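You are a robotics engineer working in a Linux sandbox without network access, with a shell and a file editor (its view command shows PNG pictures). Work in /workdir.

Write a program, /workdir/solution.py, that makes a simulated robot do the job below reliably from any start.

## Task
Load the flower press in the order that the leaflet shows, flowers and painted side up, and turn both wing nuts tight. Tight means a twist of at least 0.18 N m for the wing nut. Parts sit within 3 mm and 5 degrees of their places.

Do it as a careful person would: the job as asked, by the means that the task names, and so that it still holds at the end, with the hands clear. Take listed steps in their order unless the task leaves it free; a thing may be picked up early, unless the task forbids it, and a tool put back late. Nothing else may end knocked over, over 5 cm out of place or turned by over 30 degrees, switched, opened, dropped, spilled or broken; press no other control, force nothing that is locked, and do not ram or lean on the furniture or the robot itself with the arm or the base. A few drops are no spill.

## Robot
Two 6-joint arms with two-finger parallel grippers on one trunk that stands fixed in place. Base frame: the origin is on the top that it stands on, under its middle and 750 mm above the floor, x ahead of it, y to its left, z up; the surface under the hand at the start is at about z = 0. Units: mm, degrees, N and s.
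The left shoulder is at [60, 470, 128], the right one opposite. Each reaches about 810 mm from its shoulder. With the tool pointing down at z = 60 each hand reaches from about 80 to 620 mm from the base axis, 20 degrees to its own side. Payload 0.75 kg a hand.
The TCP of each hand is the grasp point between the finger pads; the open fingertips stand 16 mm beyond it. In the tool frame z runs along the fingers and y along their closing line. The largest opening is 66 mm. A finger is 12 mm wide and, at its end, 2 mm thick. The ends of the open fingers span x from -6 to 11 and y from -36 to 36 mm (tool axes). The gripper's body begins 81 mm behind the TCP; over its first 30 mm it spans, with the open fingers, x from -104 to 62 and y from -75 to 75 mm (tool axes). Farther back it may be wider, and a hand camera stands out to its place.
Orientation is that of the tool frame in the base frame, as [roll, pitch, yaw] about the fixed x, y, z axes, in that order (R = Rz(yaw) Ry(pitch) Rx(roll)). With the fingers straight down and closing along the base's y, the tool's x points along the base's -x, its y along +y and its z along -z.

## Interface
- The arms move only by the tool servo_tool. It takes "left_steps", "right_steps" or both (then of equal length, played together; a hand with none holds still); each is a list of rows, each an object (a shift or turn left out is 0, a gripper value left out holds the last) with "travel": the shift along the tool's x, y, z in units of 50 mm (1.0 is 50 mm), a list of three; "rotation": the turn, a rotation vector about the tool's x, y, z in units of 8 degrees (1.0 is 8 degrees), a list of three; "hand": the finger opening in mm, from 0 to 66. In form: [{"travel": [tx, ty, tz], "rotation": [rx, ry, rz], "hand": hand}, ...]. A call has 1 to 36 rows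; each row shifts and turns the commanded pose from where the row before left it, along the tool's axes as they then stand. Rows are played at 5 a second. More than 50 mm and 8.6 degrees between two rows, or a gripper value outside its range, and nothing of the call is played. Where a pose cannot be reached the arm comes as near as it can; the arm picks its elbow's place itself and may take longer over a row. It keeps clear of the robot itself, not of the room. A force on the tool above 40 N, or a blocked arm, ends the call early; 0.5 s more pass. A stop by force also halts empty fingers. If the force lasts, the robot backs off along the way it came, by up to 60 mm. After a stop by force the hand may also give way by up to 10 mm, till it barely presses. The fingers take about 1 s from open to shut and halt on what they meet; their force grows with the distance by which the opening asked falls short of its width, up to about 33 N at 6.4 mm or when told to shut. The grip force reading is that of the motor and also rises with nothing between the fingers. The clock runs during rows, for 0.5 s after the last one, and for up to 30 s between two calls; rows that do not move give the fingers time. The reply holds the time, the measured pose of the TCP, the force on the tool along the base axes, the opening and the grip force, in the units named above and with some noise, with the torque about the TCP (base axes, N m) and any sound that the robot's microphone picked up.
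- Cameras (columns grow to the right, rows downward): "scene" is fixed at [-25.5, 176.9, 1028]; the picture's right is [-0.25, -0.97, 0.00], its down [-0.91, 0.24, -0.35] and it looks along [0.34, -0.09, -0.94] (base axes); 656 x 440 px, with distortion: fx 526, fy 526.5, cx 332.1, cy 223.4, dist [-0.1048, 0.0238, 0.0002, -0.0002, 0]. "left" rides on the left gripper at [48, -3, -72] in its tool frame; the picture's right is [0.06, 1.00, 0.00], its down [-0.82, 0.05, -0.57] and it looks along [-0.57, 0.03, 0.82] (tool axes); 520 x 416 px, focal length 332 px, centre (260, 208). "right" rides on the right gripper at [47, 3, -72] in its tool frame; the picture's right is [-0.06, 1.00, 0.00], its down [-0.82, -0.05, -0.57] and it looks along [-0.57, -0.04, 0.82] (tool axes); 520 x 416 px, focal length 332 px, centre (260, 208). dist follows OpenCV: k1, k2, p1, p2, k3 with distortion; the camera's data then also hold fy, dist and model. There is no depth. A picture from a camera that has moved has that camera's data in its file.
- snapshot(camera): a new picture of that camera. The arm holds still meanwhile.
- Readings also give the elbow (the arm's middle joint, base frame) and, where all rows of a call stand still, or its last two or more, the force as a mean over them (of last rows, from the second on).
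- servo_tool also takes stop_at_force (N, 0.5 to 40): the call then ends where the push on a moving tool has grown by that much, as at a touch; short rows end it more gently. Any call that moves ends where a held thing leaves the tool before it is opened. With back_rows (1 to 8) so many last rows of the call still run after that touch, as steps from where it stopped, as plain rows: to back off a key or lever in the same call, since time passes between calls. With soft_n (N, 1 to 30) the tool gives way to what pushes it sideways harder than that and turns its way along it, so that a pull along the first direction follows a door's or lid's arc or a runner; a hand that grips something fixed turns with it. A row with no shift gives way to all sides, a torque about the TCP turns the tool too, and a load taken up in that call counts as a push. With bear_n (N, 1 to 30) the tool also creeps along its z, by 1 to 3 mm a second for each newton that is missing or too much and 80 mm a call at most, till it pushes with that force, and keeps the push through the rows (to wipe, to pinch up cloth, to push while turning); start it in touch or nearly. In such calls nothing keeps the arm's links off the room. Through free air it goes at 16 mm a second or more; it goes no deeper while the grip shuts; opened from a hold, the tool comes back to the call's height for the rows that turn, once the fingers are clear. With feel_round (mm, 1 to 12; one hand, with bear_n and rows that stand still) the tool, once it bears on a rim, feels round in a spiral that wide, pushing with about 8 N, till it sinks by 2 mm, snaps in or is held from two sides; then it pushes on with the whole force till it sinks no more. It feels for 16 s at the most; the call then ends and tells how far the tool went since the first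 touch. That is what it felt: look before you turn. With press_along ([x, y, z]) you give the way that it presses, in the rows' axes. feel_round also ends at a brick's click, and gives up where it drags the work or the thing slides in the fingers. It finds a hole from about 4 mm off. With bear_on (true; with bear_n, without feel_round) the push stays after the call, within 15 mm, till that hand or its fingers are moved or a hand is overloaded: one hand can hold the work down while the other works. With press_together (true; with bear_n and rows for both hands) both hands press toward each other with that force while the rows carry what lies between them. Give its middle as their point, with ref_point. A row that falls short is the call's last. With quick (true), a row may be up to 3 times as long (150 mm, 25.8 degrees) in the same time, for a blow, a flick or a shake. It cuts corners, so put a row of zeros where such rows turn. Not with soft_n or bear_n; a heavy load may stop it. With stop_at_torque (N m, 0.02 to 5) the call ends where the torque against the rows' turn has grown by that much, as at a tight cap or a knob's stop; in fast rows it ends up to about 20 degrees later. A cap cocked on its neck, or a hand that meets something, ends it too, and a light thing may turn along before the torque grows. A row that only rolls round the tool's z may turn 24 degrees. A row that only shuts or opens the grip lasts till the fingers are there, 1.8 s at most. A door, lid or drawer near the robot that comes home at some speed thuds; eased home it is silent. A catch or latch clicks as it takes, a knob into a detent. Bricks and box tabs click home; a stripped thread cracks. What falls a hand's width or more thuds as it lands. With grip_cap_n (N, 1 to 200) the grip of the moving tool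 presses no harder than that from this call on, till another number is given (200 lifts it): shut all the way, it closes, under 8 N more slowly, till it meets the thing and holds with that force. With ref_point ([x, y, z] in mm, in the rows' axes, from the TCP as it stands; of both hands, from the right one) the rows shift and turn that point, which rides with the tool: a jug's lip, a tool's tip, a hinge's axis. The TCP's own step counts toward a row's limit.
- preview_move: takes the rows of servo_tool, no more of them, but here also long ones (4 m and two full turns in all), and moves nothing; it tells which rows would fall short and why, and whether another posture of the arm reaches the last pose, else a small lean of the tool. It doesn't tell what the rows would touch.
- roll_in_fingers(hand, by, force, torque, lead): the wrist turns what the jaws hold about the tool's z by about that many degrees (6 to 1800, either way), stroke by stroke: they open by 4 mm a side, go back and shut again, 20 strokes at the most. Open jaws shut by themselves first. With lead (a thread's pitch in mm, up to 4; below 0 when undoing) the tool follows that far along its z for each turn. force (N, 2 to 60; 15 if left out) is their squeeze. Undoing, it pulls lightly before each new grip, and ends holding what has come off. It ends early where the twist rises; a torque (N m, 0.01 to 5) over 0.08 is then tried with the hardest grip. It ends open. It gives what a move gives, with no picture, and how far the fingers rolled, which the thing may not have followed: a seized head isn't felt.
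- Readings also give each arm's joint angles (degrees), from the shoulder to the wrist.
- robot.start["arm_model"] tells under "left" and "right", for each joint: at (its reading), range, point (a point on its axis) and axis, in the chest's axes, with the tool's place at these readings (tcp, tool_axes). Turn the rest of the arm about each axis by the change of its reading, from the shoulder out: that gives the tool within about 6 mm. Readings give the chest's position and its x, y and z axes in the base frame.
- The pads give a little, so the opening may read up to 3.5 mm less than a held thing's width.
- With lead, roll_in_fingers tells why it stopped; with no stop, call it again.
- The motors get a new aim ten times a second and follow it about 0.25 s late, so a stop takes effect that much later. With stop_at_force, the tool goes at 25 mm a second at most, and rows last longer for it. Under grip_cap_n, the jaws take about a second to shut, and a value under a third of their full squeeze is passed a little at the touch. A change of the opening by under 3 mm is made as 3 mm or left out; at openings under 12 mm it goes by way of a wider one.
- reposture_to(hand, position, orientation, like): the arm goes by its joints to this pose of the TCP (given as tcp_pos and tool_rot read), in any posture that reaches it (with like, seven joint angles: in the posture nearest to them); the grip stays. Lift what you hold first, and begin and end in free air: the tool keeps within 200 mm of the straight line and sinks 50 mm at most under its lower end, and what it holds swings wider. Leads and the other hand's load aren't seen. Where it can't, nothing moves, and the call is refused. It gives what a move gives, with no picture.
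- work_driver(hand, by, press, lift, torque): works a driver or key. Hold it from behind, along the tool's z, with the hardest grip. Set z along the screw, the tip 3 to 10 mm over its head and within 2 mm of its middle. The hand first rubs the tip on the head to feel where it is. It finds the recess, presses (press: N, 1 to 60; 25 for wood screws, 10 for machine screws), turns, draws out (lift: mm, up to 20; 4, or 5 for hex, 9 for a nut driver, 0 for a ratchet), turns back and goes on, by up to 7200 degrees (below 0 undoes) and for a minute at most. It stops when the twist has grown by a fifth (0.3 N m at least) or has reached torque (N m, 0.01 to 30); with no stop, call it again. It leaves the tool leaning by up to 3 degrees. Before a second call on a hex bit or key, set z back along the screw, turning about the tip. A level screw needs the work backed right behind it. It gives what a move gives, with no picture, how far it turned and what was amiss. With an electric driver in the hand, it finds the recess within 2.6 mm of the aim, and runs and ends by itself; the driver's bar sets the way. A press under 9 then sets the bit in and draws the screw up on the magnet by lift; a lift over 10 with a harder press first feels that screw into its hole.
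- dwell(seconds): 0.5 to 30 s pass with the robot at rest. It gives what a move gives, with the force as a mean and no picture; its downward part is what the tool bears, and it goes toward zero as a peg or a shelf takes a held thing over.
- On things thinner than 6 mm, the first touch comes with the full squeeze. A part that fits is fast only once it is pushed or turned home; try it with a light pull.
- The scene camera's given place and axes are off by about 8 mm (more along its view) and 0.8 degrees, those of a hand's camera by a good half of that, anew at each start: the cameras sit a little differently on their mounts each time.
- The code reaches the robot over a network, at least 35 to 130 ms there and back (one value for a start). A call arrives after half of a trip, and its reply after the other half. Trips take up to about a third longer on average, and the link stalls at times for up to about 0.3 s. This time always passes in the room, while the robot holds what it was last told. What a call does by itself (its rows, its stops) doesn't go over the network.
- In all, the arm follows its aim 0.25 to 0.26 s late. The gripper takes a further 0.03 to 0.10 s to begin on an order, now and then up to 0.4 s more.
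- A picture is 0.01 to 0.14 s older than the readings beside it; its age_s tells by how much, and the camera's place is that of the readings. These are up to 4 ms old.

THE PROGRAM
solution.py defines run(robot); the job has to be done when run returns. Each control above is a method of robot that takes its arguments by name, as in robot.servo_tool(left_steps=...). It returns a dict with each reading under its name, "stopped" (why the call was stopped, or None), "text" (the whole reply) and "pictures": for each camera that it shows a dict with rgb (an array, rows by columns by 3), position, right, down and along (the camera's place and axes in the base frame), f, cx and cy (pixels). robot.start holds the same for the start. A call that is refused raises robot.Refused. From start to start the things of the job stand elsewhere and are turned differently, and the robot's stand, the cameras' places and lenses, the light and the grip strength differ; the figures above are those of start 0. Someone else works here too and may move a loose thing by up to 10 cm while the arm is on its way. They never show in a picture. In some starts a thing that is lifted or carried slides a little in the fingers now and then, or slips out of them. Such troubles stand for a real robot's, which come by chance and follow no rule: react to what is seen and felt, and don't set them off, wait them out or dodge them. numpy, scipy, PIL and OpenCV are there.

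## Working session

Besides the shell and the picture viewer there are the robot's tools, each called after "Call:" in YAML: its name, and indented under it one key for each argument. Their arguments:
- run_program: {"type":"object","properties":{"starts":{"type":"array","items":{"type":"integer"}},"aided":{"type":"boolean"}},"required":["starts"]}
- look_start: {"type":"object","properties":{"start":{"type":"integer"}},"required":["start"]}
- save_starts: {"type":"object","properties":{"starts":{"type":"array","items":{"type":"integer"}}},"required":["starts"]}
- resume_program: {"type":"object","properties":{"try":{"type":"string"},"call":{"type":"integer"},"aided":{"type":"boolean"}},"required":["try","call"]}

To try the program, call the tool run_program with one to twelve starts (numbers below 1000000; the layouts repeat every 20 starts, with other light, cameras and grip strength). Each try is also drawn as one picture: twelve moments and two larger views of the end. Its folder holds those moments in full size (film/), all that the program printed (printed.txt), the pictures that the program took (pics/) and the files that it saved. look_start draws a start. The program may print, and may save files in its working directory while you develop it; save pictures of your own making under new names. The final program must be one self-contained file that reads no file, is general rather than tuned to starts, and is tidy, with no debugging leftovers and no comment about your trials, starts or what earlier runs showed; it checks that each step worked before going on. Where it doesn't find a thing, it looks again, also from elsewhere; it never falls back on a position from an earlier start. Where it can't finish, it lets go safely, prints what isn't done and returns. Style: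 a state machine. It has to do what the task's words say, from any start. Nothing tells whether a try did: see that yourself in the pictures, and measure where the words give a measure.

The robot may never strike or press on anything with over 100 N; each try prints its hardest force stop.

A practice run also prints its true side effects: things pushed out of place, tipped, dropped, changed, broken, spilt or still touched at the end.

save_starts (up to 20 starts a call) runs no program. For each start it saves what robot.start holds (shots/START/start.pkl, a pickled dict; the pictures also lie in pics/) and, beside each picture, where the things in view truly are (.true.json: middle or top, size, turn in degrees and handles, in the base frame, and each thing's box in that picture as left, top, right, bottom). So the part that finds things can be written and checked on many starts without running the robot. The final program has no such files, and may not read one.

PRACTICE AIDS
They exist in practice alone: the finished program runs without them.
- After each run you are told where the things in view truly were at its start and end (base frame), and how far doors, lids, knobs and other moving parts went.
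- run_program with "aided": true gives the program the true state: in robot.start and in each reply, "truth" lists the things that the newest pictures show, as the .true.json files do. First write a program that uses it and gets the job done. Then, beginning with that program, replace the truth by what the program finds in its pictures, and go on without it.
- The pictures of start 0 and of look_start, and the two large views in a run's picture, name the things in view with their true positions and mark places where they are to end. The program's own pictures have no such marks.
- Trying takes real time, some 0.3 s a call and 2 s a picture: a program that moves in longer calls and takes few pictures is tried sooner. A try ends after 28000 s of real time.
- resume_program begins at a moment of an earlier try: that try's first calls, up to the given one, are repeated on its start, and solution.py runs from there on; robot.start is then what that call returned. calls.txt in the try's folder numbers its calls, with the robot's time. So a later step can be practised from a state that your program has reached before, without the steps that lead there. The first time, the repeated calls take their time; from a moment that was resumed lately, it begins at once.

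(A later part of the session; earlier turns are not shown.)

```bash
cd /workdir; cat src/g_nuts.py src/h_states.py
```

```text
    # Wing nuts

    def glints(self, view):
        """Where a view shows brass other than on the bolts, be it on the table or on the press."""
        spots = []
        for z in (8.0, BASE_TOP + self.stack + 8):
            bolts = [view.on_level(view.pixels(self.bolt(end, BOLT_TOP - BASE_TOP)[:3, 3]), z)
                     for end in (1, -1) if self.covered[end < 0] > THICKNESS["nut"]]
            for spot in view.brass_spots(z):
                x, y, _ = abs(apply(inv(self.base), spot))
                if ((x < PLATE_LENGTH / 2 and y < PLATE_WIDTH / 2) == (z > 8) and self.link.clear(spot, 0)
                        and all(np.linalg.norm(spot - bolt) > 25 for bolt in bolts)
                        and np.linalg.norm((spot - view.arm.chain.shoulder)[:2]) < 620):
                    spots.append(spot)
        return spots

    def find_nut(self, hand):
        """The pose of a loose nut, measured from two sides, and a view of it from above."""
        tried = []
        for overview in itertools.chain([None], hand.sweep([(370, 420), (540, 400), (540, 260)], 300, 10)):
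            hand.glints = self.glints(overview) if overview else hand.glints
            while hand.glints:
                spot = hand.glints.pop(0)
                if any(np.linalg.norm(spot - other) < 20 for other in tried):
                    continue
                tried.append(spot)
                views = [hand.view_from(spot, hand.outward(spot), 170, pitch) for pitch in (-10, 22)][::-1]
                near = sorted(self.glints(views[0]), key=lambda seen: np.linalg.norm(seen - spot)) if all(views) else []
                hand.glints[:0] = near
                if near and np.linalg.norm(near[0] - spot) < 30:
                    poses = [flat(*near[0], yaw) @ turn(Y, lean) @ shift(z=-NUT_MIDDLE)
                             for lean in (0, 25, 75, 95, 114) for yaw in range(0, 360 if lean else 180, 10)]
                    fit = locate_nut(views, nut_outline, poses, np.array([X, Y]), (6, 6, 6, 10, 15, 10))
                    self.hook("nut", hand, fit, views)
                    if fit.good(0.65, 50) and fit.pose[2, 3] < BOLT_TOP - 3:
                        return fit.pose, views[0]
        return None, None

    def nut_grasp(self, hand, nut, point, across, depth, opening, floor):
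        """The most upright pose within reach that has a point of a nut between the pads; None if there is none."""
        down = -nut[:3, 2] if tilt(nut) < 30 else -Z
        for lean in (0, -10, 10, -20, 20, -30, 30):
            grasps = [above_floor(astride(point, s * across, rot(across * lean) @ down, depth), opening, floor)
                      for s in (1, -1)]
            grasps = [grasp for grasp in grasps if hand.reaches(grasp) and hand.reaches(shift(z=25) @ grasp)]
            if grasps:
                return min(grasps, key=lambda grasp: abs(hand.solve(grasp)[5]))
        return None

    def seize_nut(self, hand, nut, grasp, opening, width, force=200):
        """Takes a nut in this pose after a last look, and lifts it; returns its pose in the tool's frame."""
        hand.travel(shift(z=25) @ grasp, height=grasp[2, 3] + 50, step=25, hand=OPEN, rest=2)
        view = hand.look()
        fit = triangulate([view], nut_outline, nut, (3, 3, 1.5, 3, 3, 3), (14, 9, 6, 4, 3, 2))
        self.hook("before", hand, view, fit, nut)
        if not fit.good(0.5, 25):
            raise Trouble("the wing nut is not where it was")
        move = shift(*(fit.pose - nut)[:2, 3])
        hand.grip(opening)
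        hand.touch_down(move @ grasp, 21, (1.3, 1.5, 5))
        held = inv(hand.pose) @ move @ nut
        self.hook("landed", hand, untwist(inv(move @ grasp) @ hand.pose), hand.link.reply[hand.side + "_wrist_force"])
        hand.take("wing nut", width, force)
        self.hook("gripped", hand, width, held, hand.opening)
        hand.move(shift(z=25) @ grasp, step=10, rest=2)
        if not hand.holds:
            raise Trouble("the wing nut has slipped out")
        return held

    def take_by_hub(self, hand, nut, view):
        """Takes a lying nut by its hub's faces, with a finger between the wings; None if there is no room for that."""
        hub, across = apply(nut, Z * HUB_MIDDLE), unit(nut[:3, 2] * [1, 1, 0])
        way = flat(*hub[:2], TRAY_RIM, np.degrees(np.arctan2(across[1], across[0])))
        tray, table = (view.share(view.colour(name), way, 36, 12)[0] for name in ("tray", "plain"))
        floor, on_tray = hub[2] - 4, tray > 0.1 and (table < 0.04 or hub[2] > HUB_R + TRAY_FLOOR - 2)
        self.hook("room", hand, hub, tray, table, view.share(view.colour("tray"), way, 21, 10)[0])
        if on_tray and table > 0.04:
            floor = TRAY_RIM + 0.5
        elif not on_tray and view.share(view.colour("tray"), way, 21, 10)[0] > 0.06:
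            return None
        grasp = self.nut_grasp(hand, nut, hub, across, 11, 21, floor)
        return None if grasp is None else self.seize_nut(hand, nut, grasp, 21, 12.5, 12)

    def take_by_wings(self, hand, nut, force):
        """Takes a nut by its wing tips; returns its pose in the tool's frame if it is fit to go onto a bolt."""
        floor = apply(nut, np.vstack(nut_bodies()))[:, 2].min()
        grasp = self.nut_grasp(hand, nut, nut[:3, 3], nut[:3, 1], 4, 48, floor + 1.5 * (tilt(nut) < 45))
        if grasp is None:
            raise Trouble("a wing nut lies out of reach")
        held = self.seize_nut(hand, nut, grasp, 48, NUT_SPAN - 0.5, force)
        return self.nut_in_hand(hand, held)

    def nut_in_hand(self, hand, held):
        """Measures a nut held by its wing tips near this pose; None if it sits askew or is not to be seen."""
        view = hand.look()
        held = shift(y=-held[1, 3]) @ held @ turn(Z, 180 * (held[1, 1] < 0))
        fit = view.held("nut", held, (2, 1, 2, 6, 10, 4))
        self.hook("held", hand, view, fit)
        return fit.pose if fit.good(0.6, 25) and tilt(fit.pose) > 165 else None

    def lay_aside(self, hand, nut, view):
        """Lays the nut just taken from this pose on the barest ground near by."""
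        ways = [shift(*rot(Z * (hand.outward(nut[:3, 3]) + swing)) @ X * 45) for swing in range(60, 301, 20)]
        place = hand.taken_from
        way = min(ways, key=lambda way: view.clutter(way @ shift(*nut[:3, 3]), 40, 40) + 9 * (not hand.reaches(way @ place))
                  + 9 * (1 - view.share(view.free, way @ shift(*nut[:3, 3]), 40, 40)[1]))
        hand.move(way @ hand.pose, way @ shift(z=5) @ place, step=12, rest=2)
        hand.let_go(56)
        hand.back_out(70)
        hand.glints.insert(0, apply(way @ nut, Z * NUT_MIDDLE))

    def hand_over(self, giver, held):
        """Passes a nut held by its hub to the other hand, which takes it by its wing tips; returns how it holds it."""
        taker, meeting = giver.other, pointing_down((WORK_X, giver.sign * 125, 110), giver.sign * 55, -40)
        wings, lean = np.sign(held[1, 2]), 0.7 * np.degrees(np.arcsin(held[2, 2]))
        held = (shift(PAD_X, 0, 11) @ turn(X, wings * lean)
                @ frame(np.c_[Z * wings, X, Y * wings], Y * -wings * HUB_MIDDLE))
        giver.travel(meeting @ frame(np.diag([wings, -wings, -1]), (PAD_X, 0, 4)) @ inv(held), step=25, rest=2)
        if not giver.holds:
            raise Trouble("the wing nut has slipped out")
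        nut = giver.pose @ held
        taker.travel(meeting @ shift(z=-45), height=110, hand=OPEN, rest=3)
        for _ in range(4):
            view = taker.look()
            poses = [nut @ turn(Z, yaw) @ turn(Y, lean) @ turn(X, roll)
                     for yaw in range(-36, 37, 9) for lean in range(-18, 19, 9) for roll in range(-24, 25, 12)]
            fit = locate_nut([view], wings_outline, poses, view.camera[:3, :2].T, (5, 5, 4, 6, 6, 8))
            self.hook("pass", taker, view, fit, nut)
            nut = fit.pose if fit.good(0.7, 20) else nut
            grasp = astride(nut[:3, 3], nut[:3, 1] * np.sign(nut[:3, 1] @ meeting[:3, 1]), -nut[:3, 2], 4)
            if (abs(untwist(inv(grasp) @ taker.pose)) < (2.5, 4, 3, 9, 9, 9)).all():
                break
            taker.hover(grasp, (1.5, 2, 2))
        else:
            raise Trouble("the hands do not line up")
        held = inv(taker.pose) @ nut
        taker.take("wing nut", NUT_SPAN - 0.5)
        taker.taken_from = pointing_down((130, taker.sign * 170, 4 + THICKNESS["nut"]), 0)
        giver.let_go(44)
        giver.move(giver.pose @ shift(z=-60), step=12)
        taker.move(pointing_down((WORK_X, taker.sign * 20, 140), 0), step=25, rest=2)
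        return self.nut_in_hand(taker, held)

    def hold_press(self, hand, end):
        """Presses the closed fingertips onto the corner of the base at this end."""
        corner = self.bolt(end) @ shift(end * 27, hand.sign * 32)
        pose = corner @ pointing_down((0, 0, 0), -hand.sign * 90, -35) @ shift(*-FINGER[2])
        hand.travel(shift(0, hand.sign * 30, 60) @ pose, height=70, hand=0.0)
        hand.hover(shift(z=9) @ pose, (2, 2, 4))
        hand.sink(23, rows=6)
        self.hook("pressing", hand, pose)
        if abs((hand.pose - pose)[2, 3]) > 6.5:
            raise Trouble("the fingertips have missed the base")

    def nut_on(self, hand, end):
        """Looks from above at the nut on a bolt; returns its pose, or None if there is none."""
        for swing in (0, 50, -50):
            spot = self.bolt(end)[:3, 3]
            hand.travel(flat(*spot[:2], TRAVEL_Z + 12, hand.outward(spot)) @ pointing_down(-15 * X, swing), hand=OPEN, rest=2)
            view = hand.look()
            self.base_in(view, search=False)
            top = self.bolt(end, BOLT_TOP + 7 - BASE_TOP)
            fit = locate_nut([view], nut_outline, [top @ turn(Z, yaw) for yaw in range(0, 180, 10)], np.array([X, Y]),
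                             (3, 3, 3, 0.5, 0.5, 8))
            self.hook("nut", hand, fit, [view])
            if (fit.good(0.72, 25) and np.linalg.norm((fit.pose - top)[:3, 3]) < 16
                    and view.share(view.colour("brass"), fit.pose, 3, NUT_SPAN - 4)[0] > 0.2):
                return fit.pose
        return None

    def seat(self, end):
        """The height of a nut's wing tips once it is tight."""
        return BASE_TOP + self.stack + self.covered[end < 0] + 0.5

    def nut_between(self, hand, nut):
        """Measures a nut on its bolt that was last known in this pose between the open fingers; None if it is not there."""
        view = hand.look()
        starts = [levelled(nut, nut[2, 3], heading(nut)) @ turn(Z, yaw) for yaw in range(-32, 33, 8)]
        fit = locate_nut([view], nut_outline, starts, 0.4 * np.array([X, Y]), (2, 2, 1.5, 0.5, 0.5, 8))
        self.hook("meet", hand, view, fit, nut)
        return fit.pose if fit.good(0.62, 25) else None

    def meet_nut(self, hand, nut, end):
        """Sees to it that the open fingers stand on either side of a nut on its bolt; returns the nut's pose, or None."""
        for _ in range(3):
            x, y, z = (inv(hand.pose) @ nut)[:3, 3]
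            if np.hypot(x, y) > 3.6 or not -4 < z < 11.5:
                if z < 15:
                    hand.back_out(nut[2, 3] + TIP_Z + 12)
                across = heading(levelled(nut @ turn(Z, 90), 0, hand.outward(nut[:3, 3]) + 10))
                goal = pointing_down((*nut[:2, 3], min(self.seat(end) + 7, nut[2, 3] + 4)), across)
                hand.touch_down(goal, nut[2, 3] + TIP_Z + 10 - goal[2, 3], (1.5, 1.5, 5))
                nut = self.nut_between(hand, nut)
            if nut is None or (np.hypot(*(inv(hand.pose) @ nut)[:2, 3]) <= 3.6 and -4 < (hand.pose - nut)[2, 3] < 11.5):
                return nut
        return None

    def stroke_nut(self, hand, nut, end):
        """Turns a nut through one stroke of the wrist; returns its new pose if that is seen, and whether it is tight."""
        start = wrap(hand.q[5] + heading(hand.pose) - heading(nut) + 90 + FORK_PLAY - FORK_SLACK, 180)
        sweep, turned, twists = 150 - start, 0.0, [0.0]
        rows = hand.roll(start - hand.q[5]) + [{"hand": FORK}]
        if self.turned[end] + sweep - FORK_SLACK < FREE_RUN:
            turned = sweep
            stopped = hand.play(rows + hand.roll(sweep), stop_at_torque=0.3, grip_cap_n=200)
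        else:
            stopped = hand.play(rows, grip_cap_n=200)
            while not stopped and twists[-1] < TIGHT and turned < sweep - 5 + 15 * (twists[-1] > 0.15):
                step = np.clip((TIGHT + 0.04 - twists[-1]) / 0.014, 7, 23 if self.turned[end] < FULL_RUN else 13)
                stopped, turned = hand.play(hand.roll(step, 24)), turned + step
                twists.append(self.link.reply[hand.side + "_wrist_torque"][2])
        self.hook("stroke", hand, self.turned[end], turned, twists, stopped, hand.opening)
        self.turned[end] = max(self.turned[end] + turned - FORK_SLACK, FULL_RUN * bool(stopped or max(twists) > 0.25))
        if stopped:
            raise Trouble("the wrist was stopped while turning a nut")
        tight = twists[-1] >= TIGHT
        nut = flat(*nut[:2, 3], nut[2, 3] - turned / 360 * PITCH, heading(hand.pose) + 90 + FORK_PLAY)
        hand.play([{"hand": 48.0}] + hand.roll(-FORK_PLAY if tight else -200))
        nut = self.nut_between(hand, nut)
        return nut, tight and nut is not None and abs(nut[2, 3] - self.seat(end)) < 3


# ---------------------------------------------------------------- the state machine

class Job(Bench):
    """Each state is a method that does one step, checks it, and returns the next state."""

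    def __init__(self, robot):
        super().__init__(robot)
        self.parts, self.loose = None, [-1, 1, -1]
        self.studied, self.released = None, False
        self.carrier, self.held, self.nut_tries = self.right, None, 0

    def run(self, state):
        troubles = collections.Counter()
        while state:
            try:
                self.hook("state", None, state.__name__, self)
                state = state()
            except (Trouble, self.link.robot.Refused) as trouble:
                print(f"{state.__name__}: {trouble}")
                self.hook("trouble", None, state.__name__, trouble)
                stage = (len(self.parts or ()), len(self.loose))
                troubles[stage] += 1
                self.clear_hands()
                state = None if troubles[stage] > 5 else self.check_base if self.parts is not None else self.survey
        self.clear_hands()
        print("Not done: " + ", ".join(self.undone()) if self.undone() else "The press is loaded and tight.")

    def clear_hands(self):
        """Lets go safely, and takes both hands away from the work."""
        for hand in self.hands[::-1]:
            for step in (hand.empty, hand.stand_by):
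                try:
                    step()
                except (Trouble, self.link.robot.Refused) as trouble:
                    print(f"clearing the {hand.side} hand: {trouble}")

    def undone(self):
        if self.parts is None:
            return ["everything"]
        return ([f"fit a {kind}" for kind, _ in self.parts] + ["tighten a nut" for _ in self.loose]
                + ["put the press back"] * (self.home is not None and not self.base_near(self.home, 25, 15)))

    def next_step(self):
        if self.parts:
            return self.fetch_nut if self.parts[0][0] == "nut" else self.fit_part
        return self.tighten if self.loose else self.put_back

    def survey(self):
        seen = []
        for hand in self.hands:
            self.use(hand).survey()
            seen.append(self.find_base(hand))
        self.align_arms(seen)
        self.lane = [hand.sign * min(hand.sign * pose[1, 3] - 105 for pose in hand.things.values()) for hand in self.hands]
        return self.read

    def read(self):
        views, middle = [], np.array([630.0, 0, 0])
        for hand, aside in ((self.right, -40), (self.left, 80), (self.right, -90), (self.left, 0), (self.right, 30)):
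            place = np.array([300, hand.sign * 50, 200])
            way = middle + Y * aside - place
            self.use(hand).travel(pointing_down(place, np.degrees(np.arctan2(way[1], way[0])), -45), rest=2)
            views.append(hand.look())
            leaflet, score = locate_leaflet(views)
            order = read_leaflet(views, leaflet) if score > 0.6 else None
            self.hook("leaflet", hand, untwist(leaflet), score, order)
            if score > 0.6:
                self.link.leaflet, middle = leaflet, apply(leaflet, X * 90)
            if order:
                self.parts = [(kind, 0) for kind in order] + list(itertools.product(("spacer", "washer", "nut"), (1, -1)))
                return self.fetch_base
        raise Trouble("the leaflet cannot be read")

    def check_base(self):
        self.find_base(self.left if self.base[1, 3] > 0 else self.right)
        return self.fetch_base if self.parts or self.loose else self.put_back

    def fetch_base(self):
        slack = 1.0 if self.studied is None else 1.7
        for _ in range(8):
            if self.base_near(shift(WORK_X), 13 * slack, 9 * slack):
                return self.study
            if any(self.covered):
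                self.slide_press(levelled(shift(WORK_X), BASE_TOP, heading(self.base)))
            else:
                self.drag_base()
        raise Trouble("the base does not come to the work place")

    def study(self):
        if self.parts and (self.studied is None or not self.base_near(self.studied, 25, 12)):
            self.study_base()
            self.studied = self.base
        return self.check_part if self.parts and (self.stack or self.released) else self.next_step()

    def fit_part(self):
        """Fits the next plate, spacer or washer."""
        kind, end = self.parts[0]
        for hand in (self.left, self.right) if kind in ("card", "spacer") else (self.right, self.left):
            held = (self.pick_ring if end else self.pick_plate)(self.use(hand), kind)
            if held is not None:
                break
        else:
            raise Trouble(f"no loose {kind} is to be seen")
        on_tips = self.thread(hand, kind, held, end)
        self.carrier, self.released = hand, True
        self.release(hand, on_tips, BASE_TOP + self.stack + {"spacer": 1, "washer": 5}.get(kind, -1), 36 if end else OPEN)
        return self.check_part

    def check_part(self):
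        """Counts the next part as fitted if it is seen in its place."""
        hand, (kind, end) = self.use(self.carrier), self.parts[0]
        there = self.nut_on(hand, end) is not None if kind == "nut" else self.in_place(hand, kind, end)
        released, self.released = self.released, False
        if released and not there and kind != "nut":
            self.push_home(hand, kind, end)
            there = self.in_place(hand, kind, end)
        if released and not there:
            raise Trouble(f"the {kind} is not in its place")
        if there:
            if end:
                self.covered[end < 0] += THICKNESS[kind]
            else:
                self.stack += THICKNESS[kind]
            self.parts, self.nut_tries = self.parts[1:], 0
        return self.next_step()

    def fetch_nut(self):
        """Takes an upright nut by its wings and a lying one by its hub; one that lies awkwardly is first laid aside."""
        for hand in sorted((self.right, self.left), key=lambda hand: not hand.glints):
            nut, view = self.find_nut(self.use(hand))
            if nut is not None:
                break
        else:
            raise Trouble("no loose wing nut is to be seen")
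        self.carrier, self.nut_tries = hand, self.nut_tries + 1
        if self.nut_tries > 9:
            raise Trouble("the wing nut cannot be taken")
        if tilt(nut) > 55 and self.nut_tries % 3:
            self.held = self.take_by_hub(hand, nut, view)
            if self.held is not None:
                return self.pass_nut
        self.held = self.take_by_wings(hand, nut, 200 if tilt(nut) < 30 else 6)
        if tilt(nut) < 30 and self.held is not None:
            return self.fit_nut
        self.lay_aside(hand, nut, view)
        return self.fetch_nut

    def pass_nut(self):
        self.held = self.hand_over(self.carrier, self.held)
        self.carrier = self.carrier.other
        if self.held is None:
            raise Trouble("the wing nut sits askew in the fingers")
        return self.fit_nut

    def fit_nut(self):
        hand = self.use(self.carrier)
        self.thread(hand, "nut", self.held, self.parts[0][1])
        self.released, self.turned[self.parts[0][1]] = True, 0.0
        hand.let_go(50)
        hand.back_out()
        return self.check_part

    def tighten(self):
        hand, end, nut = self.right, self.loose[0], None
        hand.stand_by()
        self.hold_press(hand.other, -end)
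        for _ in range(22):
            if nut is None:
                hand.back_out()
                nut = self.nut_on(hand, end)
            if nut is None:
                self.covered[end < 0] -= THICKNESS["nut"]
                self.parts = [("nut", end)]
                raise Trouble("a wing nut is not seen on its bolt")
            nut = self.meet_nut(hand, nut, end)
            if nut is not None:
                nut, tight = self.stroke_nut(hand, nut, end)
                if tight:
                    self.loose.pop(0)
                    self.clear_hands()
                    return self.check_base
        raise Trouble("a wing nut does not get tight")

    def put_back(self):
        for _ in range(3):
            if self.home is None or self.base_near(self.home, 25, 15):
                return None
            self.slide_press(self.home)
        raise Trouble("the press does not go back to its place")


def run(robot):
    job = Job(robot)
    job.run(job.survey)
```

```bash
cd /workdir; cat hk.py; echo -----; cat ex3.py; echo ----; cat dev.py; echo ---; cat sub.py; cat solution.py
```

```text
from exp1 import *
import traceback
def guarded(f):
    def run(robot):
        try: f(robot)
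        except Exception: pr(traceback.format_exc())
    return run
def ntrue(w): return true(w,'nut')
def nxy(p): return np.r_[p[:3,3],np.degrees(np.arctan2(p[1,1],p[0,1])),tilt(p),np.degrees(np.arcsin(p[2,1]))]
class Stop(BaseException): pass
def hooks(w,J,until=None):
    n=[0]; t0=time.time()
    def shot(v,pose,name):
        n[0]+=1; u=np.clip(v.project(pose[:3,3]).astype(int)*2,130,[910,700])
        cv2.imwrite(f'n{n[0]:02d}_{name}.png',draw(v,[(nut_outline,pose)],2)[u[1]-130:u[1]+130,u[0]-130:u[0]+130])
    def hook(what,h,*a):
        while P.LOG: pr('  ringcheck',*P.LOG.pop(0))
        if what=='state':
            pr('STATE',a[0],(J.parts or [None])[0],'t',round(w.t),'call',w.n,'real',round(time.time()-t0),None if J.base is None else xyh(J.base)[[0,1,3]],true(w,'base')[:1])
            if a[0] not in('survey',):
                with open(f'ck_{w.n}.pkl','wb') as f: Pk(f).dump((w.n,J))
            if until and until(a[0],J): raise Stop
        elif what=='trouble': pr('TROUBLE',round(w.t),'call',w.n,*a,J.link.reply.get('stopped'))
        elif what=='hover':
            on,held=a; pr('  hover',round(w.t),untwist(inv(h.over(on,11))@h.pose)[[0,1,2,5]],'held',rd(held))
        elif what=='end':
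            on,ends,fit=a; pr('  end',ends,round(fit.share,2),fit.count,rd(fit.pose))
        elif what=='laid':
            v,kind,f,p=a; pr('  laid',kind,(f.pose-p)[:3,3],round(f.share,2),f.count,v.plate_kind(f.pose))
        elif what=='plate':
            f,p,v,kind=a
            if f.pose is not None: pr('  plate',xyh(f.pose),(f.pose-p)[:3,3],round(f.share,2),f.count,v.plate_kind(f.pose))
        elif what=='close':
            f,p=a; pr('  close',(f.pose-p)[:3,3],round(f.share,2),f.count)
        elif what=='ring':
            f,vs,kind=a; pr('  ring',xyh(f.pose),round(f.share,2),f.count,[t[0] for t in true(w,kind)])
        elif what=='gripped': pr('  gripped',a[0],a[1][:3,3],a[2])
        elif what=='nut':
            f,vs=a[:2]
            if f.pose is None: pr('  nut none'); return
            pr('  nut',round(w.t),nxy(f.pose),round(f.share,2),f.count,*a[2:],ntrue(w)); shot(vs[0],inv(vs[0].camera)@f.pose,'nut')
        elif what=='before':
            v,f,nut=a; pr('  before',round(w.t),(f.pose-nut)[:3,3],round(f.share,2),f.count); shot(v,inv(v.camera)@f.pose,'before')
        elif what=='pass':
            v,f,nut=a
            if f.pose is None: pr('  pass none'); shot(v,inv(v.camera)@nut,'pass')
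            else: pr('  pass',round(w.t),untwist(inv(nut)@f.pose),'in tool',rd(inv(h.pose)@f.pose),round(f.share,2),f.count,h.other.opening); shot(v,inv(v.camera)@f.pose,'pass')
        elif what=='held':
            v,f=a; pr('  held',round(w.t),rd(f.pose),round(f.share,2),f.count,ntrue(w)); shot(v,inv(h.mount)@f.pose,'held')
        elif what=='meet':
            v,f,nut=a
            if f.pose is None: pr('  meet none'); return
            pr('  meet',round(w.t),'q6',round(h.q[5]),(inv(h.pose)@f.pose)[:3,3],'dyaw',round(wrap(heading(f.pose)-heading(nut),180),1),round(f.share,2),f.count,f.pose[:3,3],true(w,'base'),ntrue(w))
        elif what=='pressing':
            pr('  pressing',round(w.t),(h.pose-a[0])[:3,3],J.link.reply[h.side+'_wrist_force'])
        else: pr(' ',what,round(w.t),*a)
    Bench.hook=staticmethod(hook)
def go(robot,until=None,ck=None,state="survey",over=False):
    w=Wrap(robot); J=load(w,ck) if ck else Job(w)
    if ck:
        J.link.robot=w
        if 'left_tcp_pos' in robot.start: J.link.reply=robot.start
    hooks(w,J,until)
    if over: override(w)
    try: J.run(getattr(J,state)); pr('END',round(w.t),J.undone())
    except Stop: pr('stopped early')
    except Exception: pr(traceback.format_exc())
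def override(w):
    """in_place is logged but the truth decides"""
    real=Bench.in_place
    def f(self,hand,kind,end):
        said=real(self,hand,kind,end)
        while P.LOG: pr('  check',*P.LOG.pop(0))
        pose=self.bolt(end,self.stack+self.covered[end<0]*abs(end)+THICKNESS[kind]/2)
        d=min([np.linalg.norm(np.array(t[0])-pose[:3,3]) for t in true(w,kind)]+[99])
        pr('  IN_PLACE',kind,end,said,round(d,1),[t for t in true(w,kind) if np.linalg.norm(np.array(t[0])-pose[:3,3])<60])
        return said or d<7
    Bench.in_place=f
def nuts_only(robot,ck=None):
    """skips plates and rings; stops before tightening"""
    w=Wrap(robot); J=load(w,ck) if ck else Job(w)
    if ck:
        J.link.robot=w
        if 'left_tcp_pos' in robot.start: J.link.reply=robot.start
        for h in J.hands: h.glints=[]
        J.__dict__.pop('glints',None)
        J.carrier,J.held,J.nut_tries=J.right,None,0
    real=Job.next_step
    def nxt(self):
        if len(self.parts)>2: self.parts=self.parts[-2:]; self.covered=[15.,15.]
        return real(self)
    Job.next_step=nxt
    hooks(w,J,lambda s,J:s=='tighten')
    try: J.run(J.next_step() if ck else J.survey); pr('END',round(w.t),J.undone())
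    except Stop: pr('stopped early')
    except Exception: pr(traceback.format_exc())
-----
from hk import *
def wt(w,h,near):
    t=[t for t in true(w,'washer') if np.linalg.norm(np.array(t[0])-near)<40]
    return t[0] if t else None
def quiver(h,size,rows,**k):
    c=h.command
    h.follow([c+size*(-1)**i*QUIVER*(1-SHOULDER) for i in range(rows)]+[c],**k)
def peg_trial(w,J,h,ring,how,dy,lift=False):
    o=h.outward(ring[:3,3]); tips=ring[2,3]-(11 if how=='old' else 8)
    grasp=pointing_down((*ring[:2,3],tips+TIP_Z),o)@shift(-TIP_X,dy)
    if h.pose[2,3]>60: h.travel(shift(z=30)@grasp,height=70,step=25,hand=37.6)
    else: h.move(shift(z=22)@grasp,step=12,hand=37.6)
    h.touch_down(grasp,21,(1.5,1.2,5))
    held=inv(h.pose)@ring; F=h.upthrust; t0=w.t; p0=h.pose
    if how=='soft':
        a=h.grip(0,5); quiver(h,1.0,6); b=h.opening; c=h.grip(0,18)
    elif how=='cap': a=b=h.grip(0,8); c=h.grip(0,18)
    else: a=b=c=h.grip(0,200)
    h.taken_from,h.width=h.pose,21.6
    v=h.look()
    pr('PEG',how,dy,'held',held[:3,3],'F',F,'w',a,b,c,'moved',(inv(p0)@h.pose)[:3,3],'dt',round(w.t-t0,1),wt(w,h,ring[:3,3]))
    ok=c>18.5
    if not(lift and ok): h.let_go(37.6)
    return ok,frame(UPSIDE_DOWN,(inv(h.pose)@ring)[:3,3]*[1,0,1])
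def bolt_trial(w,J,h,held,dx,dy,qv):
    end=-1; height=BOLT_TOP+2
    held=J.in_fingers(h,'washer',held,(2,.7,4,.7,12,.1))
    about=rotvec(frame(UPSIDE_DOWN)@held)
    level=frame(UPSIDE_DOWN@rot(about*[0,.7*(abs(about[1])>6),1]),held[:3,3])
    on=J.watch(h)@shift(end*HOLE_X+.3,0,height-BASE_TOP)@inv(level)
    h.hover(h.over(shift(dx,dy)@on,11),(1.,1.,5),0,rounds=3)
    miss=(h.pose-h.over(on,11))[:2,3]
    h.approach(on[2,3]+4); o=[]
    for push in(5,6):
        left=(h.pose-on)[2,3]
        if left>-4 and h.holds:
            h.sink(max(0,left)+push,quiver=qv,rows=8 if qv else 5); o.append((round((on-h.pose)[2,3],1),h.upthrust,h.opening))
    fit=h.look().held('washer',held,(2,.7,4,6,12,.1))
    pr('BOLT',qv,(dx,dy),'miss',miss,'sunk',o,'fit',round(fit.share,2),rd(fit.pose)[:5],wt(w,h,on[:3,3]))
    if not h.holds: return None
    h.sink(min(0,(h.pose-on)[2,3])-16)
    return held
def flat_trials(w,J,h,spot):
    for press,cap in((3,200),(3,12),(8,12),(8,200),(0,12),(0,200)):
        views=[h.view_from(spot,h.outward(spot),170,p) for p in(-5,20)]
        near=[f for f in views[1].rings('washer',2) if f.good(.5,25)]
        if not near: pr('FLAT not seen',true(w,'washer')); return
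        fit=triangulate(views,ring_outline('washer'),shift(*near[0].pose[:3,3]),(5,5,5,1,1,.1),(9,6,4,3,3)); ring=shift(*fit.pose[:3,3]); spot=ring[:3,3]
        grasp=pointing_down((*ring[:2,3],ring[2,3]-2.5+TIP_Z),h.outward(spot))@shift(-TIP_X)
        h.travel(shift(z=30)@grasp,height=70,step=25,hand=34.)
        h.touch_down(grasp,15,(1.5,2,5))
        if press: h.sink(press,rows=2)
        F=h.upthrust; held=inv(h.pose)@ring
        a=h.grip(0,cap); h.move(shift(z=25)@grasp,step=10,rest=2); b=h.opening; 
        h.travel(shift(0,60,90)@grasp,rest=2); h.look(); c=h.opening; t=wt(w,h,h.pose[:3,3])
        pr('FLAT',press,cap,spot,round(fit.share,2),'held',held[:3,3],'F',F,'w',a,b,c,t)
        if c>15: h.travel(shift(z=25)@grasp); h.touch_down(shift(z=1.5)@grasp,15,(3,3,5))
        h.let_go(40); h.back_out(70)
def exp(robot):
    w=Wrap(robot); J=Job(w); hooks(w,J,lambda s,J:s=='fit_part')
    try: J.run(J.survey)
    except Stop: pass
    Bench.hook=staticmethod(lambda *a:None)
    h=J.use(J.right); rng=np.random.default_rng(int(abs(robot.start['left_tcp_pos'][0]*10)))
    ring,_=J.find_ring(h,'washer'); ok,held=peg_trial(w,J,h,ring,'soft',0,True)
    if ok:
        h.move(shift(z=25)@h.pose,step=10)
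        h.travel(J.bolt(-1,BOLT_TOP+24-BASE_TOP)@inv(held),height=110,rest=2)
        try:
            for r in(0,0,1.2,2.2):
                for qv in rng.permutation([0,.6,1.3]):
                    a=rng.integers(4)*np.pi/2
                    if held is not None: held=bolt_trial(w,J,h,held,round(r*np.cos(a),1),round(r*np.sin(a),1),qv)
        except Trouble as e: pr('T',e)
        if h.holds:
            p=pointing_down((150,-230,14),0); h.travel(shift(z=25)@p); h.touch_down(shift(z=4)@p,15,(3,3,5))
        h.let_go(40); h.back_out()
        try: flat_trials(w,J,h,np.array([147.,-230,2]))
        except Trouble as e: pr('T',e)
    ring,_=J.find_ring(h,'washer')
    for dy in(0,1.5,-1.5,2.5,-2.5,3.5,-3.5):
        for how in('soft','cap','full'):
            if not peg_trial(w,J,h,ring,how,dy)[0]: h.back_out(); return
    h.back_out()
----
"""dev harness: logging, checkpoints, truth"""
import sys, os, pickle, time, copy
sys.path.insert(0,'/workdir')
import numpy as np, cv2
import press as P
from press import *
np.set_printoptions(precision=2,suppress=True,linewidth=170)
OUT=None
def pr(*a):
    global OUT
    if OUT is None: OUT=open('out.txt','w')
    print(*a,file=OUT,flush=True)
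REC=None
def strip(r):
    r=dict(r)
    if 'pictures' in r: r['pictures']={c:{a:b for a,b in p.items() if a!='rgb'} for c,p in r['pictures'].items()}
    return r
def rec(x):
    global REC
    if REC is None: REC=open('rec.pkl','wb')
    pickle.dump(x,REC); REC.flush()
class Wrap:
    """counts calls, keeps newest truth"""
    def __init__(s,robot,n=0):
        s._r=robot; s.start=robot.start; s.Refused=robot.Refused; s.n=n; s.truth=robot.start.get('truth'); s.t=0
        pickle.dump(robot.start,open('start.pkl','wb'))
    def __getattr__(s,name):
        f=getattr(s._r,name)
        def g(**k):
            s.n+=1
            try: r=f(**k)
            except s.Refused as e:
                rec((name,k,'refused '+str(e))); raise
            rec((name,k,strip(r)))
            if r.get('truth'): s.truth=r['truth']
            if 'time_s' in r: s.t=r['time_s']
            return r
        return g
def true(w,word):
    return [(t['centre'],t['yaw'],t['tilt']) for t in (w.truth or []) if word in t['name']]
class Pk(pickle.Pickler):
    def persistent_id(s,o): return 'robot' if isinstance(o,Wrap) else None
def save(w,obj,name):
    with open(f'ck_{name}.pkl','wb') as f:
        p=Pk(f);p.dump((w.n,obj))
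    pr('checkpoint',name,'call',w.n,'t',w.t)
def load(w,path):
    class U(pickle.Unpickler):
        def persistent_load(s,i): return w
    n,obj=U(open(path,'rb')).load()
    if w is not None: w.n=n
    return obj
def draw(v,items,scale=1):
    im=np.clip(v.rgb[...,::-1]*255,0,255).astype(np.uint8)
    im=cv2.resize(im,None,fx=scale,fy=scale,interpolation=cv2.INTER_CUBIC)
    for outline,pose in items:
        _,px,_=v.trace(outline,pose)
        for u in (px+.5)*scale-.5: cv2.circle(im,(int(round(u[0])),int(round(u[1]))),0 if scale==1 else 1,(0,0,255),-1)
    return im
def xyh(p): return np.r_[p[:3,3],heading(p),tilt(p)]
---
def sub(path,a,b):
    path='/workdir/src/'+path
    s=open(path).read(); assert s.count(a)==1,(path,s.count(a),a); open(path,'w').write(s.replace(a,b))
import sys; sys.path.insert(0,'/workdir')
from ex3 import *
run=guarded(exp)
```

```bash
cd /workdir; for d in runs/046_start* runs/044_start* runs/043_start*; do echo -n "$d "; grep -m1 "STATE fetch_base" $d/out.txt | cut -c1-110 | tr '\n' ' '; echo; grep -m1 "STATE fit_part" $d/out.txt | cut -c1-150;  grep "STATE tighten" $d/out.txt | head -1| cut -c1-150; grep TROUBLE $d/out.txt | cut -c1-130; done 2>/dev/null
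```

```text
runs/046_start32 STATE fetch_base ('card', 0) t 104 call 42 real 146 [345.84   9.55  46.38] [([350.0, 10.0, 41.0], 46.0, 0)] 
STATE fit_part ('card', 0) t 203 call 93 real 253 [273.34  -1.17   6.94] [([277.0, -2.0, 41.0], 7.0, 0)]
TROUBLE 432 call 214 fit_part no loose fern is to be seen None
TROUBLE 511 call 265 fit_part no loose fern is to be seen None
TROUBLE 605 call 316 check_part the fern is not in its place None
TROUBLE 1086 call 579 fit_part the washer was missed None
TROUBLE 1165 call 635 fit_part no loose washer is to be seen None
TROUBLE 1240 call 690 fit_part no loose washer is to be seen None
TROUBLE 1318 call 745 fit_part no loose washer is to be seen None
TROUBLE 1393 call 800 fit_part no loose washer is to be seen None
TROUBLE 1468 call 855 fit_part no loose washer is to be seen None
runs/046_start33 STATE fetch_base ('card', 0) t 103 call 41 real 147 [337.36 122.05  20.32] [([339.0, 128.0, 41.0], 20.0, 0)] 
STATE fit_part ('card', 0) t 194 call 89 real 249 [270.29  13.9    7.03] [([270.0, 17.0, 41.0], 7.0, 0)]
STATE tighten None t 1063 call 519 real 1623 [272.56   5.65   8.17] [([273.0, 8.0, 41.0], 8.0, 0)]
runs/046_start34 STATE fetch_base ('card', 0) t 110 call 42 real 159 [324.49 -86.08  44.77] [([322.0, -85.0, 41.0], 44.0, 0)] 
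STATE fit_part ('card', 0) t 177 call 77 real 235 [272.46  -6.29  -3.08] [([270.0, -6.0, 41.0], -4.0, 0)]
TROUBLE 685 call 346 fit_part the washer sits askew in the fingers None
TROUBLE 715 call 362 check_base the base is not to be seen None
TROUBLE 738 call 377 check_base the base is not to be seen None
TROUBLE 760 call 392 check_base the base is not to be seen None
TROUBLE 782 call 407 check_base the base is not to be seen None
TROUBLE 805 call 422 check_base the base is not to be seen None
runs/046_start35 STATE fetch_base ('card', 0) t 106 call 42 real 161 [391.91 -34.59 -24.32] [([391.0, -31.0, 41.0], -24.0, 0)] 
STATE fit_part ('card', 0) t 184 call 84 real 250 [277.04  -2.6   -8.42] [([274.0, 0.0, 41.0], -9.0, 0)]
STATE tighten None t 1056 call 557 real 1541 [277.63  -3.54  -7.83] [([276.0, -1.0, 41.0], -8.0, 0)]
TROUBLE 558 call 280 fit_part the spacer has slipped out None
TROUBLE 838 call 432 fit_nut the left hand cannot reach [351. -12. 123.] None
runs/046_start36 STATE fetch_base ('card', 0) t 99 call 39 real 153 [379.76  17.84  25.82] [([386.0, 17.0, 41.0], -155.0, 0)] 
STATE fit_part ('card', 0) t 155 call 68 real 217 [271.33  -1.64  -0.51] [([280.0, -6.0, 41.0], 179.0, 0)]
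STATE tighten None t 1009 call 524 real 1522 [273.47  -9.03   1.13] [([282.0, -13.0, 41.0], -179.0, 0)]
TROUBLE 489 call 250 fit_part the board has slipped out None
TROUBLE 889 call 467 pass_nut the right arm was stopped on its way stopped in row 13 (right hand): the held thing left the tool; t
runs/046_start37 STATE fetch_base ('card', 0) t 108 call 42 real 162 [ 263.8  -115.02  -30.16] [([270.0, -114.0, 41.0], -30.0,  
STATE fit_part ('card', 0) t 184 call 84 real 249 [271.44  -1.2   -0.41] [([276.0, -1.0, 41.0], 0.0, 0)]
STATE tighten None t 1078 call 553 real 1558 [274.41  -0.63  -0.02] [([279.0, 0.0, 41.0], 0.0, 0)]
TROUBLE 596 call 295 fit_part the spacer was missed None
TROUBLE 854 call 442 pass_nut the left hand cannot reach [ 270. -121.  110.] None
runs/044_start28 STATE fetch_base ('card', 0) t 90 call 39 real 98 [271.15 -47.09  32.1 ] [([270.0, -50.0, 41.0], -148.0, 0)] 
STATE fit_part ('card', 0) t 170 call 84 real 169 [267.89  -4.64   5.82] [([268.0, -9.0, 41.0], -175.0, 0)]
TROUBLE 715 call 358 fit_part the spacer is not in its place None
TROUBLE 877 call 459 fit_part no loose spacer is to be seen None
TROUBLE 946 call 510 fit_part no loose spacer is to be seen None
TROUBLE 1016 call 561 fit_part no loose spacer is to be seen None
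TROUBLE 1090 call 616 fit_part no loose spacer is to be seen None
TROUBLE 1160 call 667 fit_part no loose spacer is to be seen None
TROUBLE 1235 call 722 fit_part no loose spacer is to be seen None
runs/044_start29 STATE fetch_base ('card', 0) t 98 call 42 real 103 [303.23 -61.21 -29.33] [([295.0, -61.0, 41.0], 151.0, 0)] 
STATE fit_part ('card', 0) t 148 call 70 real 146 [276.35  -0.77  -5.2 ] [([266.0, -1.0, 41.0], 175.0, 0)]
TROUBLE 617 call 311 fit_part the spacer was missed None
TROUBLE 658 call 335 fit_part the spacer has slipped out None
TROUBLE 783 call 398 fit_part the spacer sits askew in the fingers None
TROUBLE 917 call 466 fit_part the washer sits askew in the fingers None
TROUBLE 958 call 486 fit_part the washer was missed None
TROUBLE 1032 call 539 fit_part no loose washer is to be seen None
TROUBLE 1107 call 594 fit_part no loose washer is to be seen None
TROUBLE 1185 call 649 fit_part no loose washer is to be seen None
TROUBLE 1253 call 700 fit_part no loose washer is to be seen None
runs/044_start30 STATE fetch_base ('card', 0) t 98 call 42 real 104 [296.22 -13.09   3.41] [([295.0, -10.0, 41.0], -177.0, 0)] 
STATE fit_part ('card', 0) t 148 call 70 real 148 [275.51  -4.02  -0.54] [([276.0, -4.0, 41.0], 180.0, 0)]
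STATE tighten None t 858 call 443 real 1038 [273.97  -5.63   1.42] [([275.0, -6.0, 41.0], -178.0, 0)]
TROUBLE 1172 call 667 tighten the wrist was stopped while turning a nut stopped in row 1 (right hand): the held thing left the too
TROUBLE 1718 call 979 tighten a wing nut has left its bolt None
TROUBLE 1868 call 1087 fetch_nut no loose wing nut is to be seen None
TROUBLE 1995 call 1175 fit_nut the base is not where it was None
TROUBLE 2049 call 1207 fetch_nut the wing nut is not where it was None
TROUBLE 2091 call 1232 fit_nut the base is not where it was None
TROUBLE 2213 call 1302 fit_nut the base is not where it was None
runs/044_start31 STATE fetch_base ('card', 0) t 100 call 42 real 105 [267.31  21.08 -57.43] [([269.0, 21.0, 41.0], 122.0, 0)] 
STATE fit_part ('card', 0) t 214 call 102 real 205 [277.23   0.49  -8.52] [([279.0, 0.0, 41.0], 171.0, 0)]
STATE tighten None t 1033 call 527 real 1254 [279.8    4.33  -7.1 ] [([282.0, 4.0, 41.0], 173.0, 0)]
TROUBLE 601 call 301 fit_part the spacer was missed None
runs/043_start21 STATE fetch_base ('card', 0) t 98 call 42 real 90 [378.6  -66.49  19.41] [([374.0, -65.0, 41.0], -160.0, 0)] 
STATE fit_part ('card', 0) t 161 call 77 real 140 [276.7   -0.53  -5.02] [([270.0, 0.0, 41.0], 175.0, 0)]
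STATE tighten None t 824 call 430 real 1034 [278.57   2.11  -4.75] [([272.0, 2.0, 41.0], 175.0, 0)]
TROUBLE 1544 call 877 tighten a wing nut does not get tight None
runs/043_start27 STATE fetch_base ('card', 0) t 89 call 39 real 82 [287.96 -73.13  32.2 ] [([282.0, -72.0, 41.0], -148.0, 0)] 
STATE fit_part ('card', 0) t 141 call 68 real 124 [268.84  -8.43  -0.49] [([263.0, -9.0, 41.0], 179.0, 0)]
TROUBLE 355 call 176 fit_part the fern is not in its place None
TROUBLE 430 call 223 fit_part no loose fern is to be seen None
TROUBLE 502 call 269 fit_part no loose fern is to be seen None
TROUBLE 579 call 313 fit_part no loose fern is to be seen None
TROUBLE 648 call 357 fit_part no loose fern is to be seen None
TROUBLE 720 call 403 fit_part no loose fern is to be seen None
```

```bash
cd /workdir; grep -h "BOLT" runs/047_start*/out.txt | cut -c1-200 | head -40
```

```text
BOLT 0.6 (np.float64(0.0), np.float64(0.0)) miss [ 1.73 -1.69] sunk [(np.float64(7.4), -0.6, 19.7)] fit 0.79 [ 0.84  0.19  8.54  0.46 -2.49] ([200.0, 4.0, 76.0], -115.0, 1)
BOLT 0.0 (np.float64(0.0), np.float64(0.0)) miss [0.25 0.83] sunk [(np.float64(1.7), 5.9, 19.7), (np.float64(1.8), 7.7, 19.7)] fit 0.8 [ 1.07  0.24  8.   -0.28 -1.87] ([199.0, 6.0, 82.0], -115.0, 1)
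BOLT 1.3 (np.float64(-0.0), np.float64(-0.0)) miss [ 0.51 -0.26] sunk [(np.float64(6.9), -0.7, 19.7)] fit 0.79 [ 1.03  0.22  7.96 -0.9  -2.15] ([198.0, 3.0, 77.0], -116.0, 2)
BOLT 1.3 (np.float64(-0.0), np.float64(-0.0)) miss [ 0.57 -0.13] sunk [(np.float64(7.4), 1.6, 19.7)] fit 0.79 [ 0.93  0.26  8.14 -1.13 -2.38] ([199.0, 4.0, 76.0], -116.0, 2)
BOLT 0.0 (np.float64(-0.0), np.float64(0.0)) miss [-0.38  0.58] sunk [(np.float64(1.2), 5.6, 19.7), (np.float64(8.1), 2.5, 19.7)] fit 0.83 [ 1.17  0.15  8.87  0.31 -1.56] ([198.0, 3.0, 74.0], -116.0, 
BOLT 0.6 (np.float64(-0.0), np.float64(-0.0)) miss [-0.41  0.15] sunk [(np.float64(8.6), -1.3, 19.7)] fit 0.83 [ 1.21  0.14  8.75  0.44 -1.7 ] ([198.0, 3.0, 74.0], -116.0, 1)
BOLT 0.0 (np.float64(-0.0), np.float64(-1.2)) miss [-0.73 -1.16] sunk [(np.float64(1.7), 2.5, 19.7), (np.float64(8.6), 0.4, 19.7)] fit 0.82 [ 1.17  0.13  8.84  0.68 -1.97] ([197.0, 3.0, 75.0], -116.0,
BOLT 0.6 (np.float64(-1.2), np.float64(0.0)) miss [-1.07  1.09] sunk [(np.float64(4.8), 0.9, 19.7)] fit 0.86 [  1.67   0.16   6.45  -3.9  -27.8 ] ([197.0, 5.0, 81.0], -117.0, 24)
BOLT 0.6 (np.float64(-0.0), np.float64(-0.0)) miss [0.32 0.3 ] sunk [(np.float64(1.9), 3.2, 21.1), (np.float64(2.7), 2.9, 21.1)] fit 0.72 [  2.    -0.08   8.16  -0.47 -10.96] ([205.0, -3.0, 82.0], -91
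BOLT 0.0 (np.float64(0.0), np.float64(0.0)) miss [0.66 0.51] sunk [(np.float64(4.8), 2.8, 20.7)] fit 0.81 [  2.44  -0.11   7.6   -1.18 -17.33] ([207.0, -3.0, 79.0], -93.0, 2)
BOLT 1.3 (np.float64(-0.0), np.float64(0.0)) miss [-1.08 -0.37] sunk [(np.float64(8.5), 0.1, 19.5)] fit 0.67 [  2.87   0.14   5.26  -1.11 -24.87] ([207.0, -4.0, 76.0], -102.0, 19)
BOLT 0.6 (np.float64(0.0), np.float64(0.0)) miss [-0.03  0.01] sunk [(np.float64(8.0), 3.2, 19.5)] fit 0.76 [  2.88   0.13   5.29  -0.87 -26.56] ([207.0, -5.0, 75.0], -103.0, 10)
BOLT 1.3 (np.float64(0.0), np.float64(0.0)) miss [0.82 1.44] sunk [(np.float64(6.0), 0.5, 19.5)] fit 0.83 [  2.34   0.17   5.85  -2.33 -29.12] ([207.0, -5.0, 78.0], -102.0, 15)
BOLT 0.0 (np.float64(-0.0), np.float64(-0.0)) miss [0.08 0.25] sunk [(np.float64(5.3), 0.1, 19.5)] fit 0.86 [  3.02   0.16   5.01  -2.06 -28.6 ] ([206.0, -4.0, 78.0], -103.0, 12)
BOLT 0.6 (np.float64(1.2), np.float64(0.0)) miss [1.26 0.16] sunk [(np.float64(5.6), 3.2, 19.5)] fit 0.8 [  2.31   0.1    5.88   0.2  -30.43] ([207.0, -4.0, 78.0], -103.0, 10)
BOLT 0.0 (np.float64(-0.0), np.float64(-1.2)) miss [-0.4  -0.68] sunk [(np.float64(3.2), 3.5, 19.5), (np.float64(4.8), 5.7, 19.5)] fit 0.88 [  2.33   0.     5.12   4.36 -17.99] ([206.0, -4.0, 79.0], -
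BOLT 1.3 (np.float64(0.0), np.float64(1.2)) miss [0.2  1.22] sunk [(np.float64(6.6), 1.2, 18.3)] fit 0.77 [  3.98   0.14   4.01  -4.15 -57.5 ] ([206.0, -4.0, 78.0], -99.0, 30)
BOLT 1.3 (np.float64(2.2), np.float64(0.0)) miss [ 1.59 -0.6 ] sunk [(np.float64(5.8), 0.6, 5.1)] fit 0.29 [  5.37  -0.03   5.26  -0.45 -66.97] None
BOLT 0.6 (np.float64(-0.0), np.float64(0.0)) miss [ 0.58 -0.11] sunk [(np.float64(5.3), -0.2, 19.6)] fit 0.78 [ 1.73 -0.09  8.69 -0.57 -2.14] ([200.0, 0.0, 79.0], -108.0, 1)
BOLT 0.0 (np.float64(-0.0), np.float64(-0.0)) miss [0.21 0.02] sunk [(np.float64(2.9), 0.2, 19.6), (np.float64(7.8), 0.6, 19.6)] fit 0.74 [ 1.87 -0.05  8.43 -0.36 -1.75] ([200.0, 1.0, 76.0], -108.0, 1
BOLT 1.3 (np.float64(-0.0), np.float64(0.0)) miss [-0.48 -0.3 ] sunk [(np.float64(3.6), 1.1, 19.6), (np.float64(13.1), 0.2, 19.6)] fit 0.81 [ 1.86 -0.03  8.41 -0.48 -1.91] ([199.0, -1.0, 71.0], -108.0
BOLT 1.3 (np.float64(-0.0), np.float64(-0.0)) miss [-0.1   0.52] sunk [(np.float64(6.9), -1.7, 19.6)] fit 0.77 [ 1.9  -0.09  8.37 -0.19 -1.75] ([199.0, -1.0, 78.0], -108.0, 1)
BOLT 0.0 (np.float64(-0.0), np.float64(0.0)) miss [-0.62 -0.41] sunk [(np.float64(2.6), 4.6, 19.6), (np.float64(3.5), 5.9, 19.6)] fit 0.79 [ 1.85 -0.11  8.19  0.64 -7.33] ([197.0, -2.0, 82.0], -107.0,
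BOLT 0.6 (np.float64(0.0), np.float64(0.0)) miss [0.05 0.38] sunk [(np.float64(3.2), 4.4, 19.6), (np.float64(7.6), 0.2, 19.6)] fit 0.79 [ 1.95 -0.09  7.88  0.7  -6.71] ([198.0, -2.0, 77.0], -108.0, 1)
BOLT 1.3 (np.float64(-1.2), np.float64(0.0)) miss [-0.33 -0.35] sunk [(np.float64(3.0), 2.6, 19.6), (np.float64(11.7), 4.6, 5.0)] fit 0.29 [ 1.51 -0.34  8.74  3.26  2.57] None
BOLT 0.0 (np.float64(0.0), np.float64(0.0)) miss [ 1.43 -2.32] sunk [(np.float64(5.4), 0.5, 20.7)] fit 0.81 [ 2.79  0.07  7.79  0.03 -1.41] ([200.0, -4.0, 77.0], -104.0, 1)
BOLT 0.6 (np.float64(0.0), np.float64(0.0)) miss [ 1.7  -0.75] sunk [(np.float64(5.8), 0.6, 20.7)] fit 0.85 [ 2.76  0.05  7.87  0.33 -1.61] ([200.0, -5.0, 77.0], -104.0, 1)
BOLT 1.3 (np.float64(-0.0), np.float64(-0.0)) miss [ 0.25 -0.73] sunk [(np.float64(6.4), -0.3, 20.7)] fit 0.8 [ 2.55  0.06  8.13  0.08 -2.45] ([199.0, -4.0, 77.0], -104.0, 1)
BOLT 0.6 (np.float64(-0.0), np.float64(0.0)) miss [0.57 1.48] sunk [(np.float64(2.6), 2.6, 19.7), (np.float64(9.9), -1.1, 19.7)] fit 0.88 [  2.51   0.15   5.55  -3.81 -25.9 ] ([199.0, -4.0, 76.0], -11
BOLT 0.0 (np.float64(-0.0), np.float64(0.0)) miss [-0.91 -0.61] sunk [(np.float64(1.7), 4.7, 19.7), (np.float64(9.5), 0.8, 17.0)] fit 0.56 [  1.36   0.13   3.25   2.89 -14.16] ([199.0, -4.0, 79.0], -1
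BOLT 1.3 (np.float64(-0.0), np.float64(0.0)) miss [-0.09  0.38] sunk [(np.float64(7.9), -2.5, 5.1)] fit 0.37 [ -0.56  -0.35   2.27   3.86 -30.28] None
```

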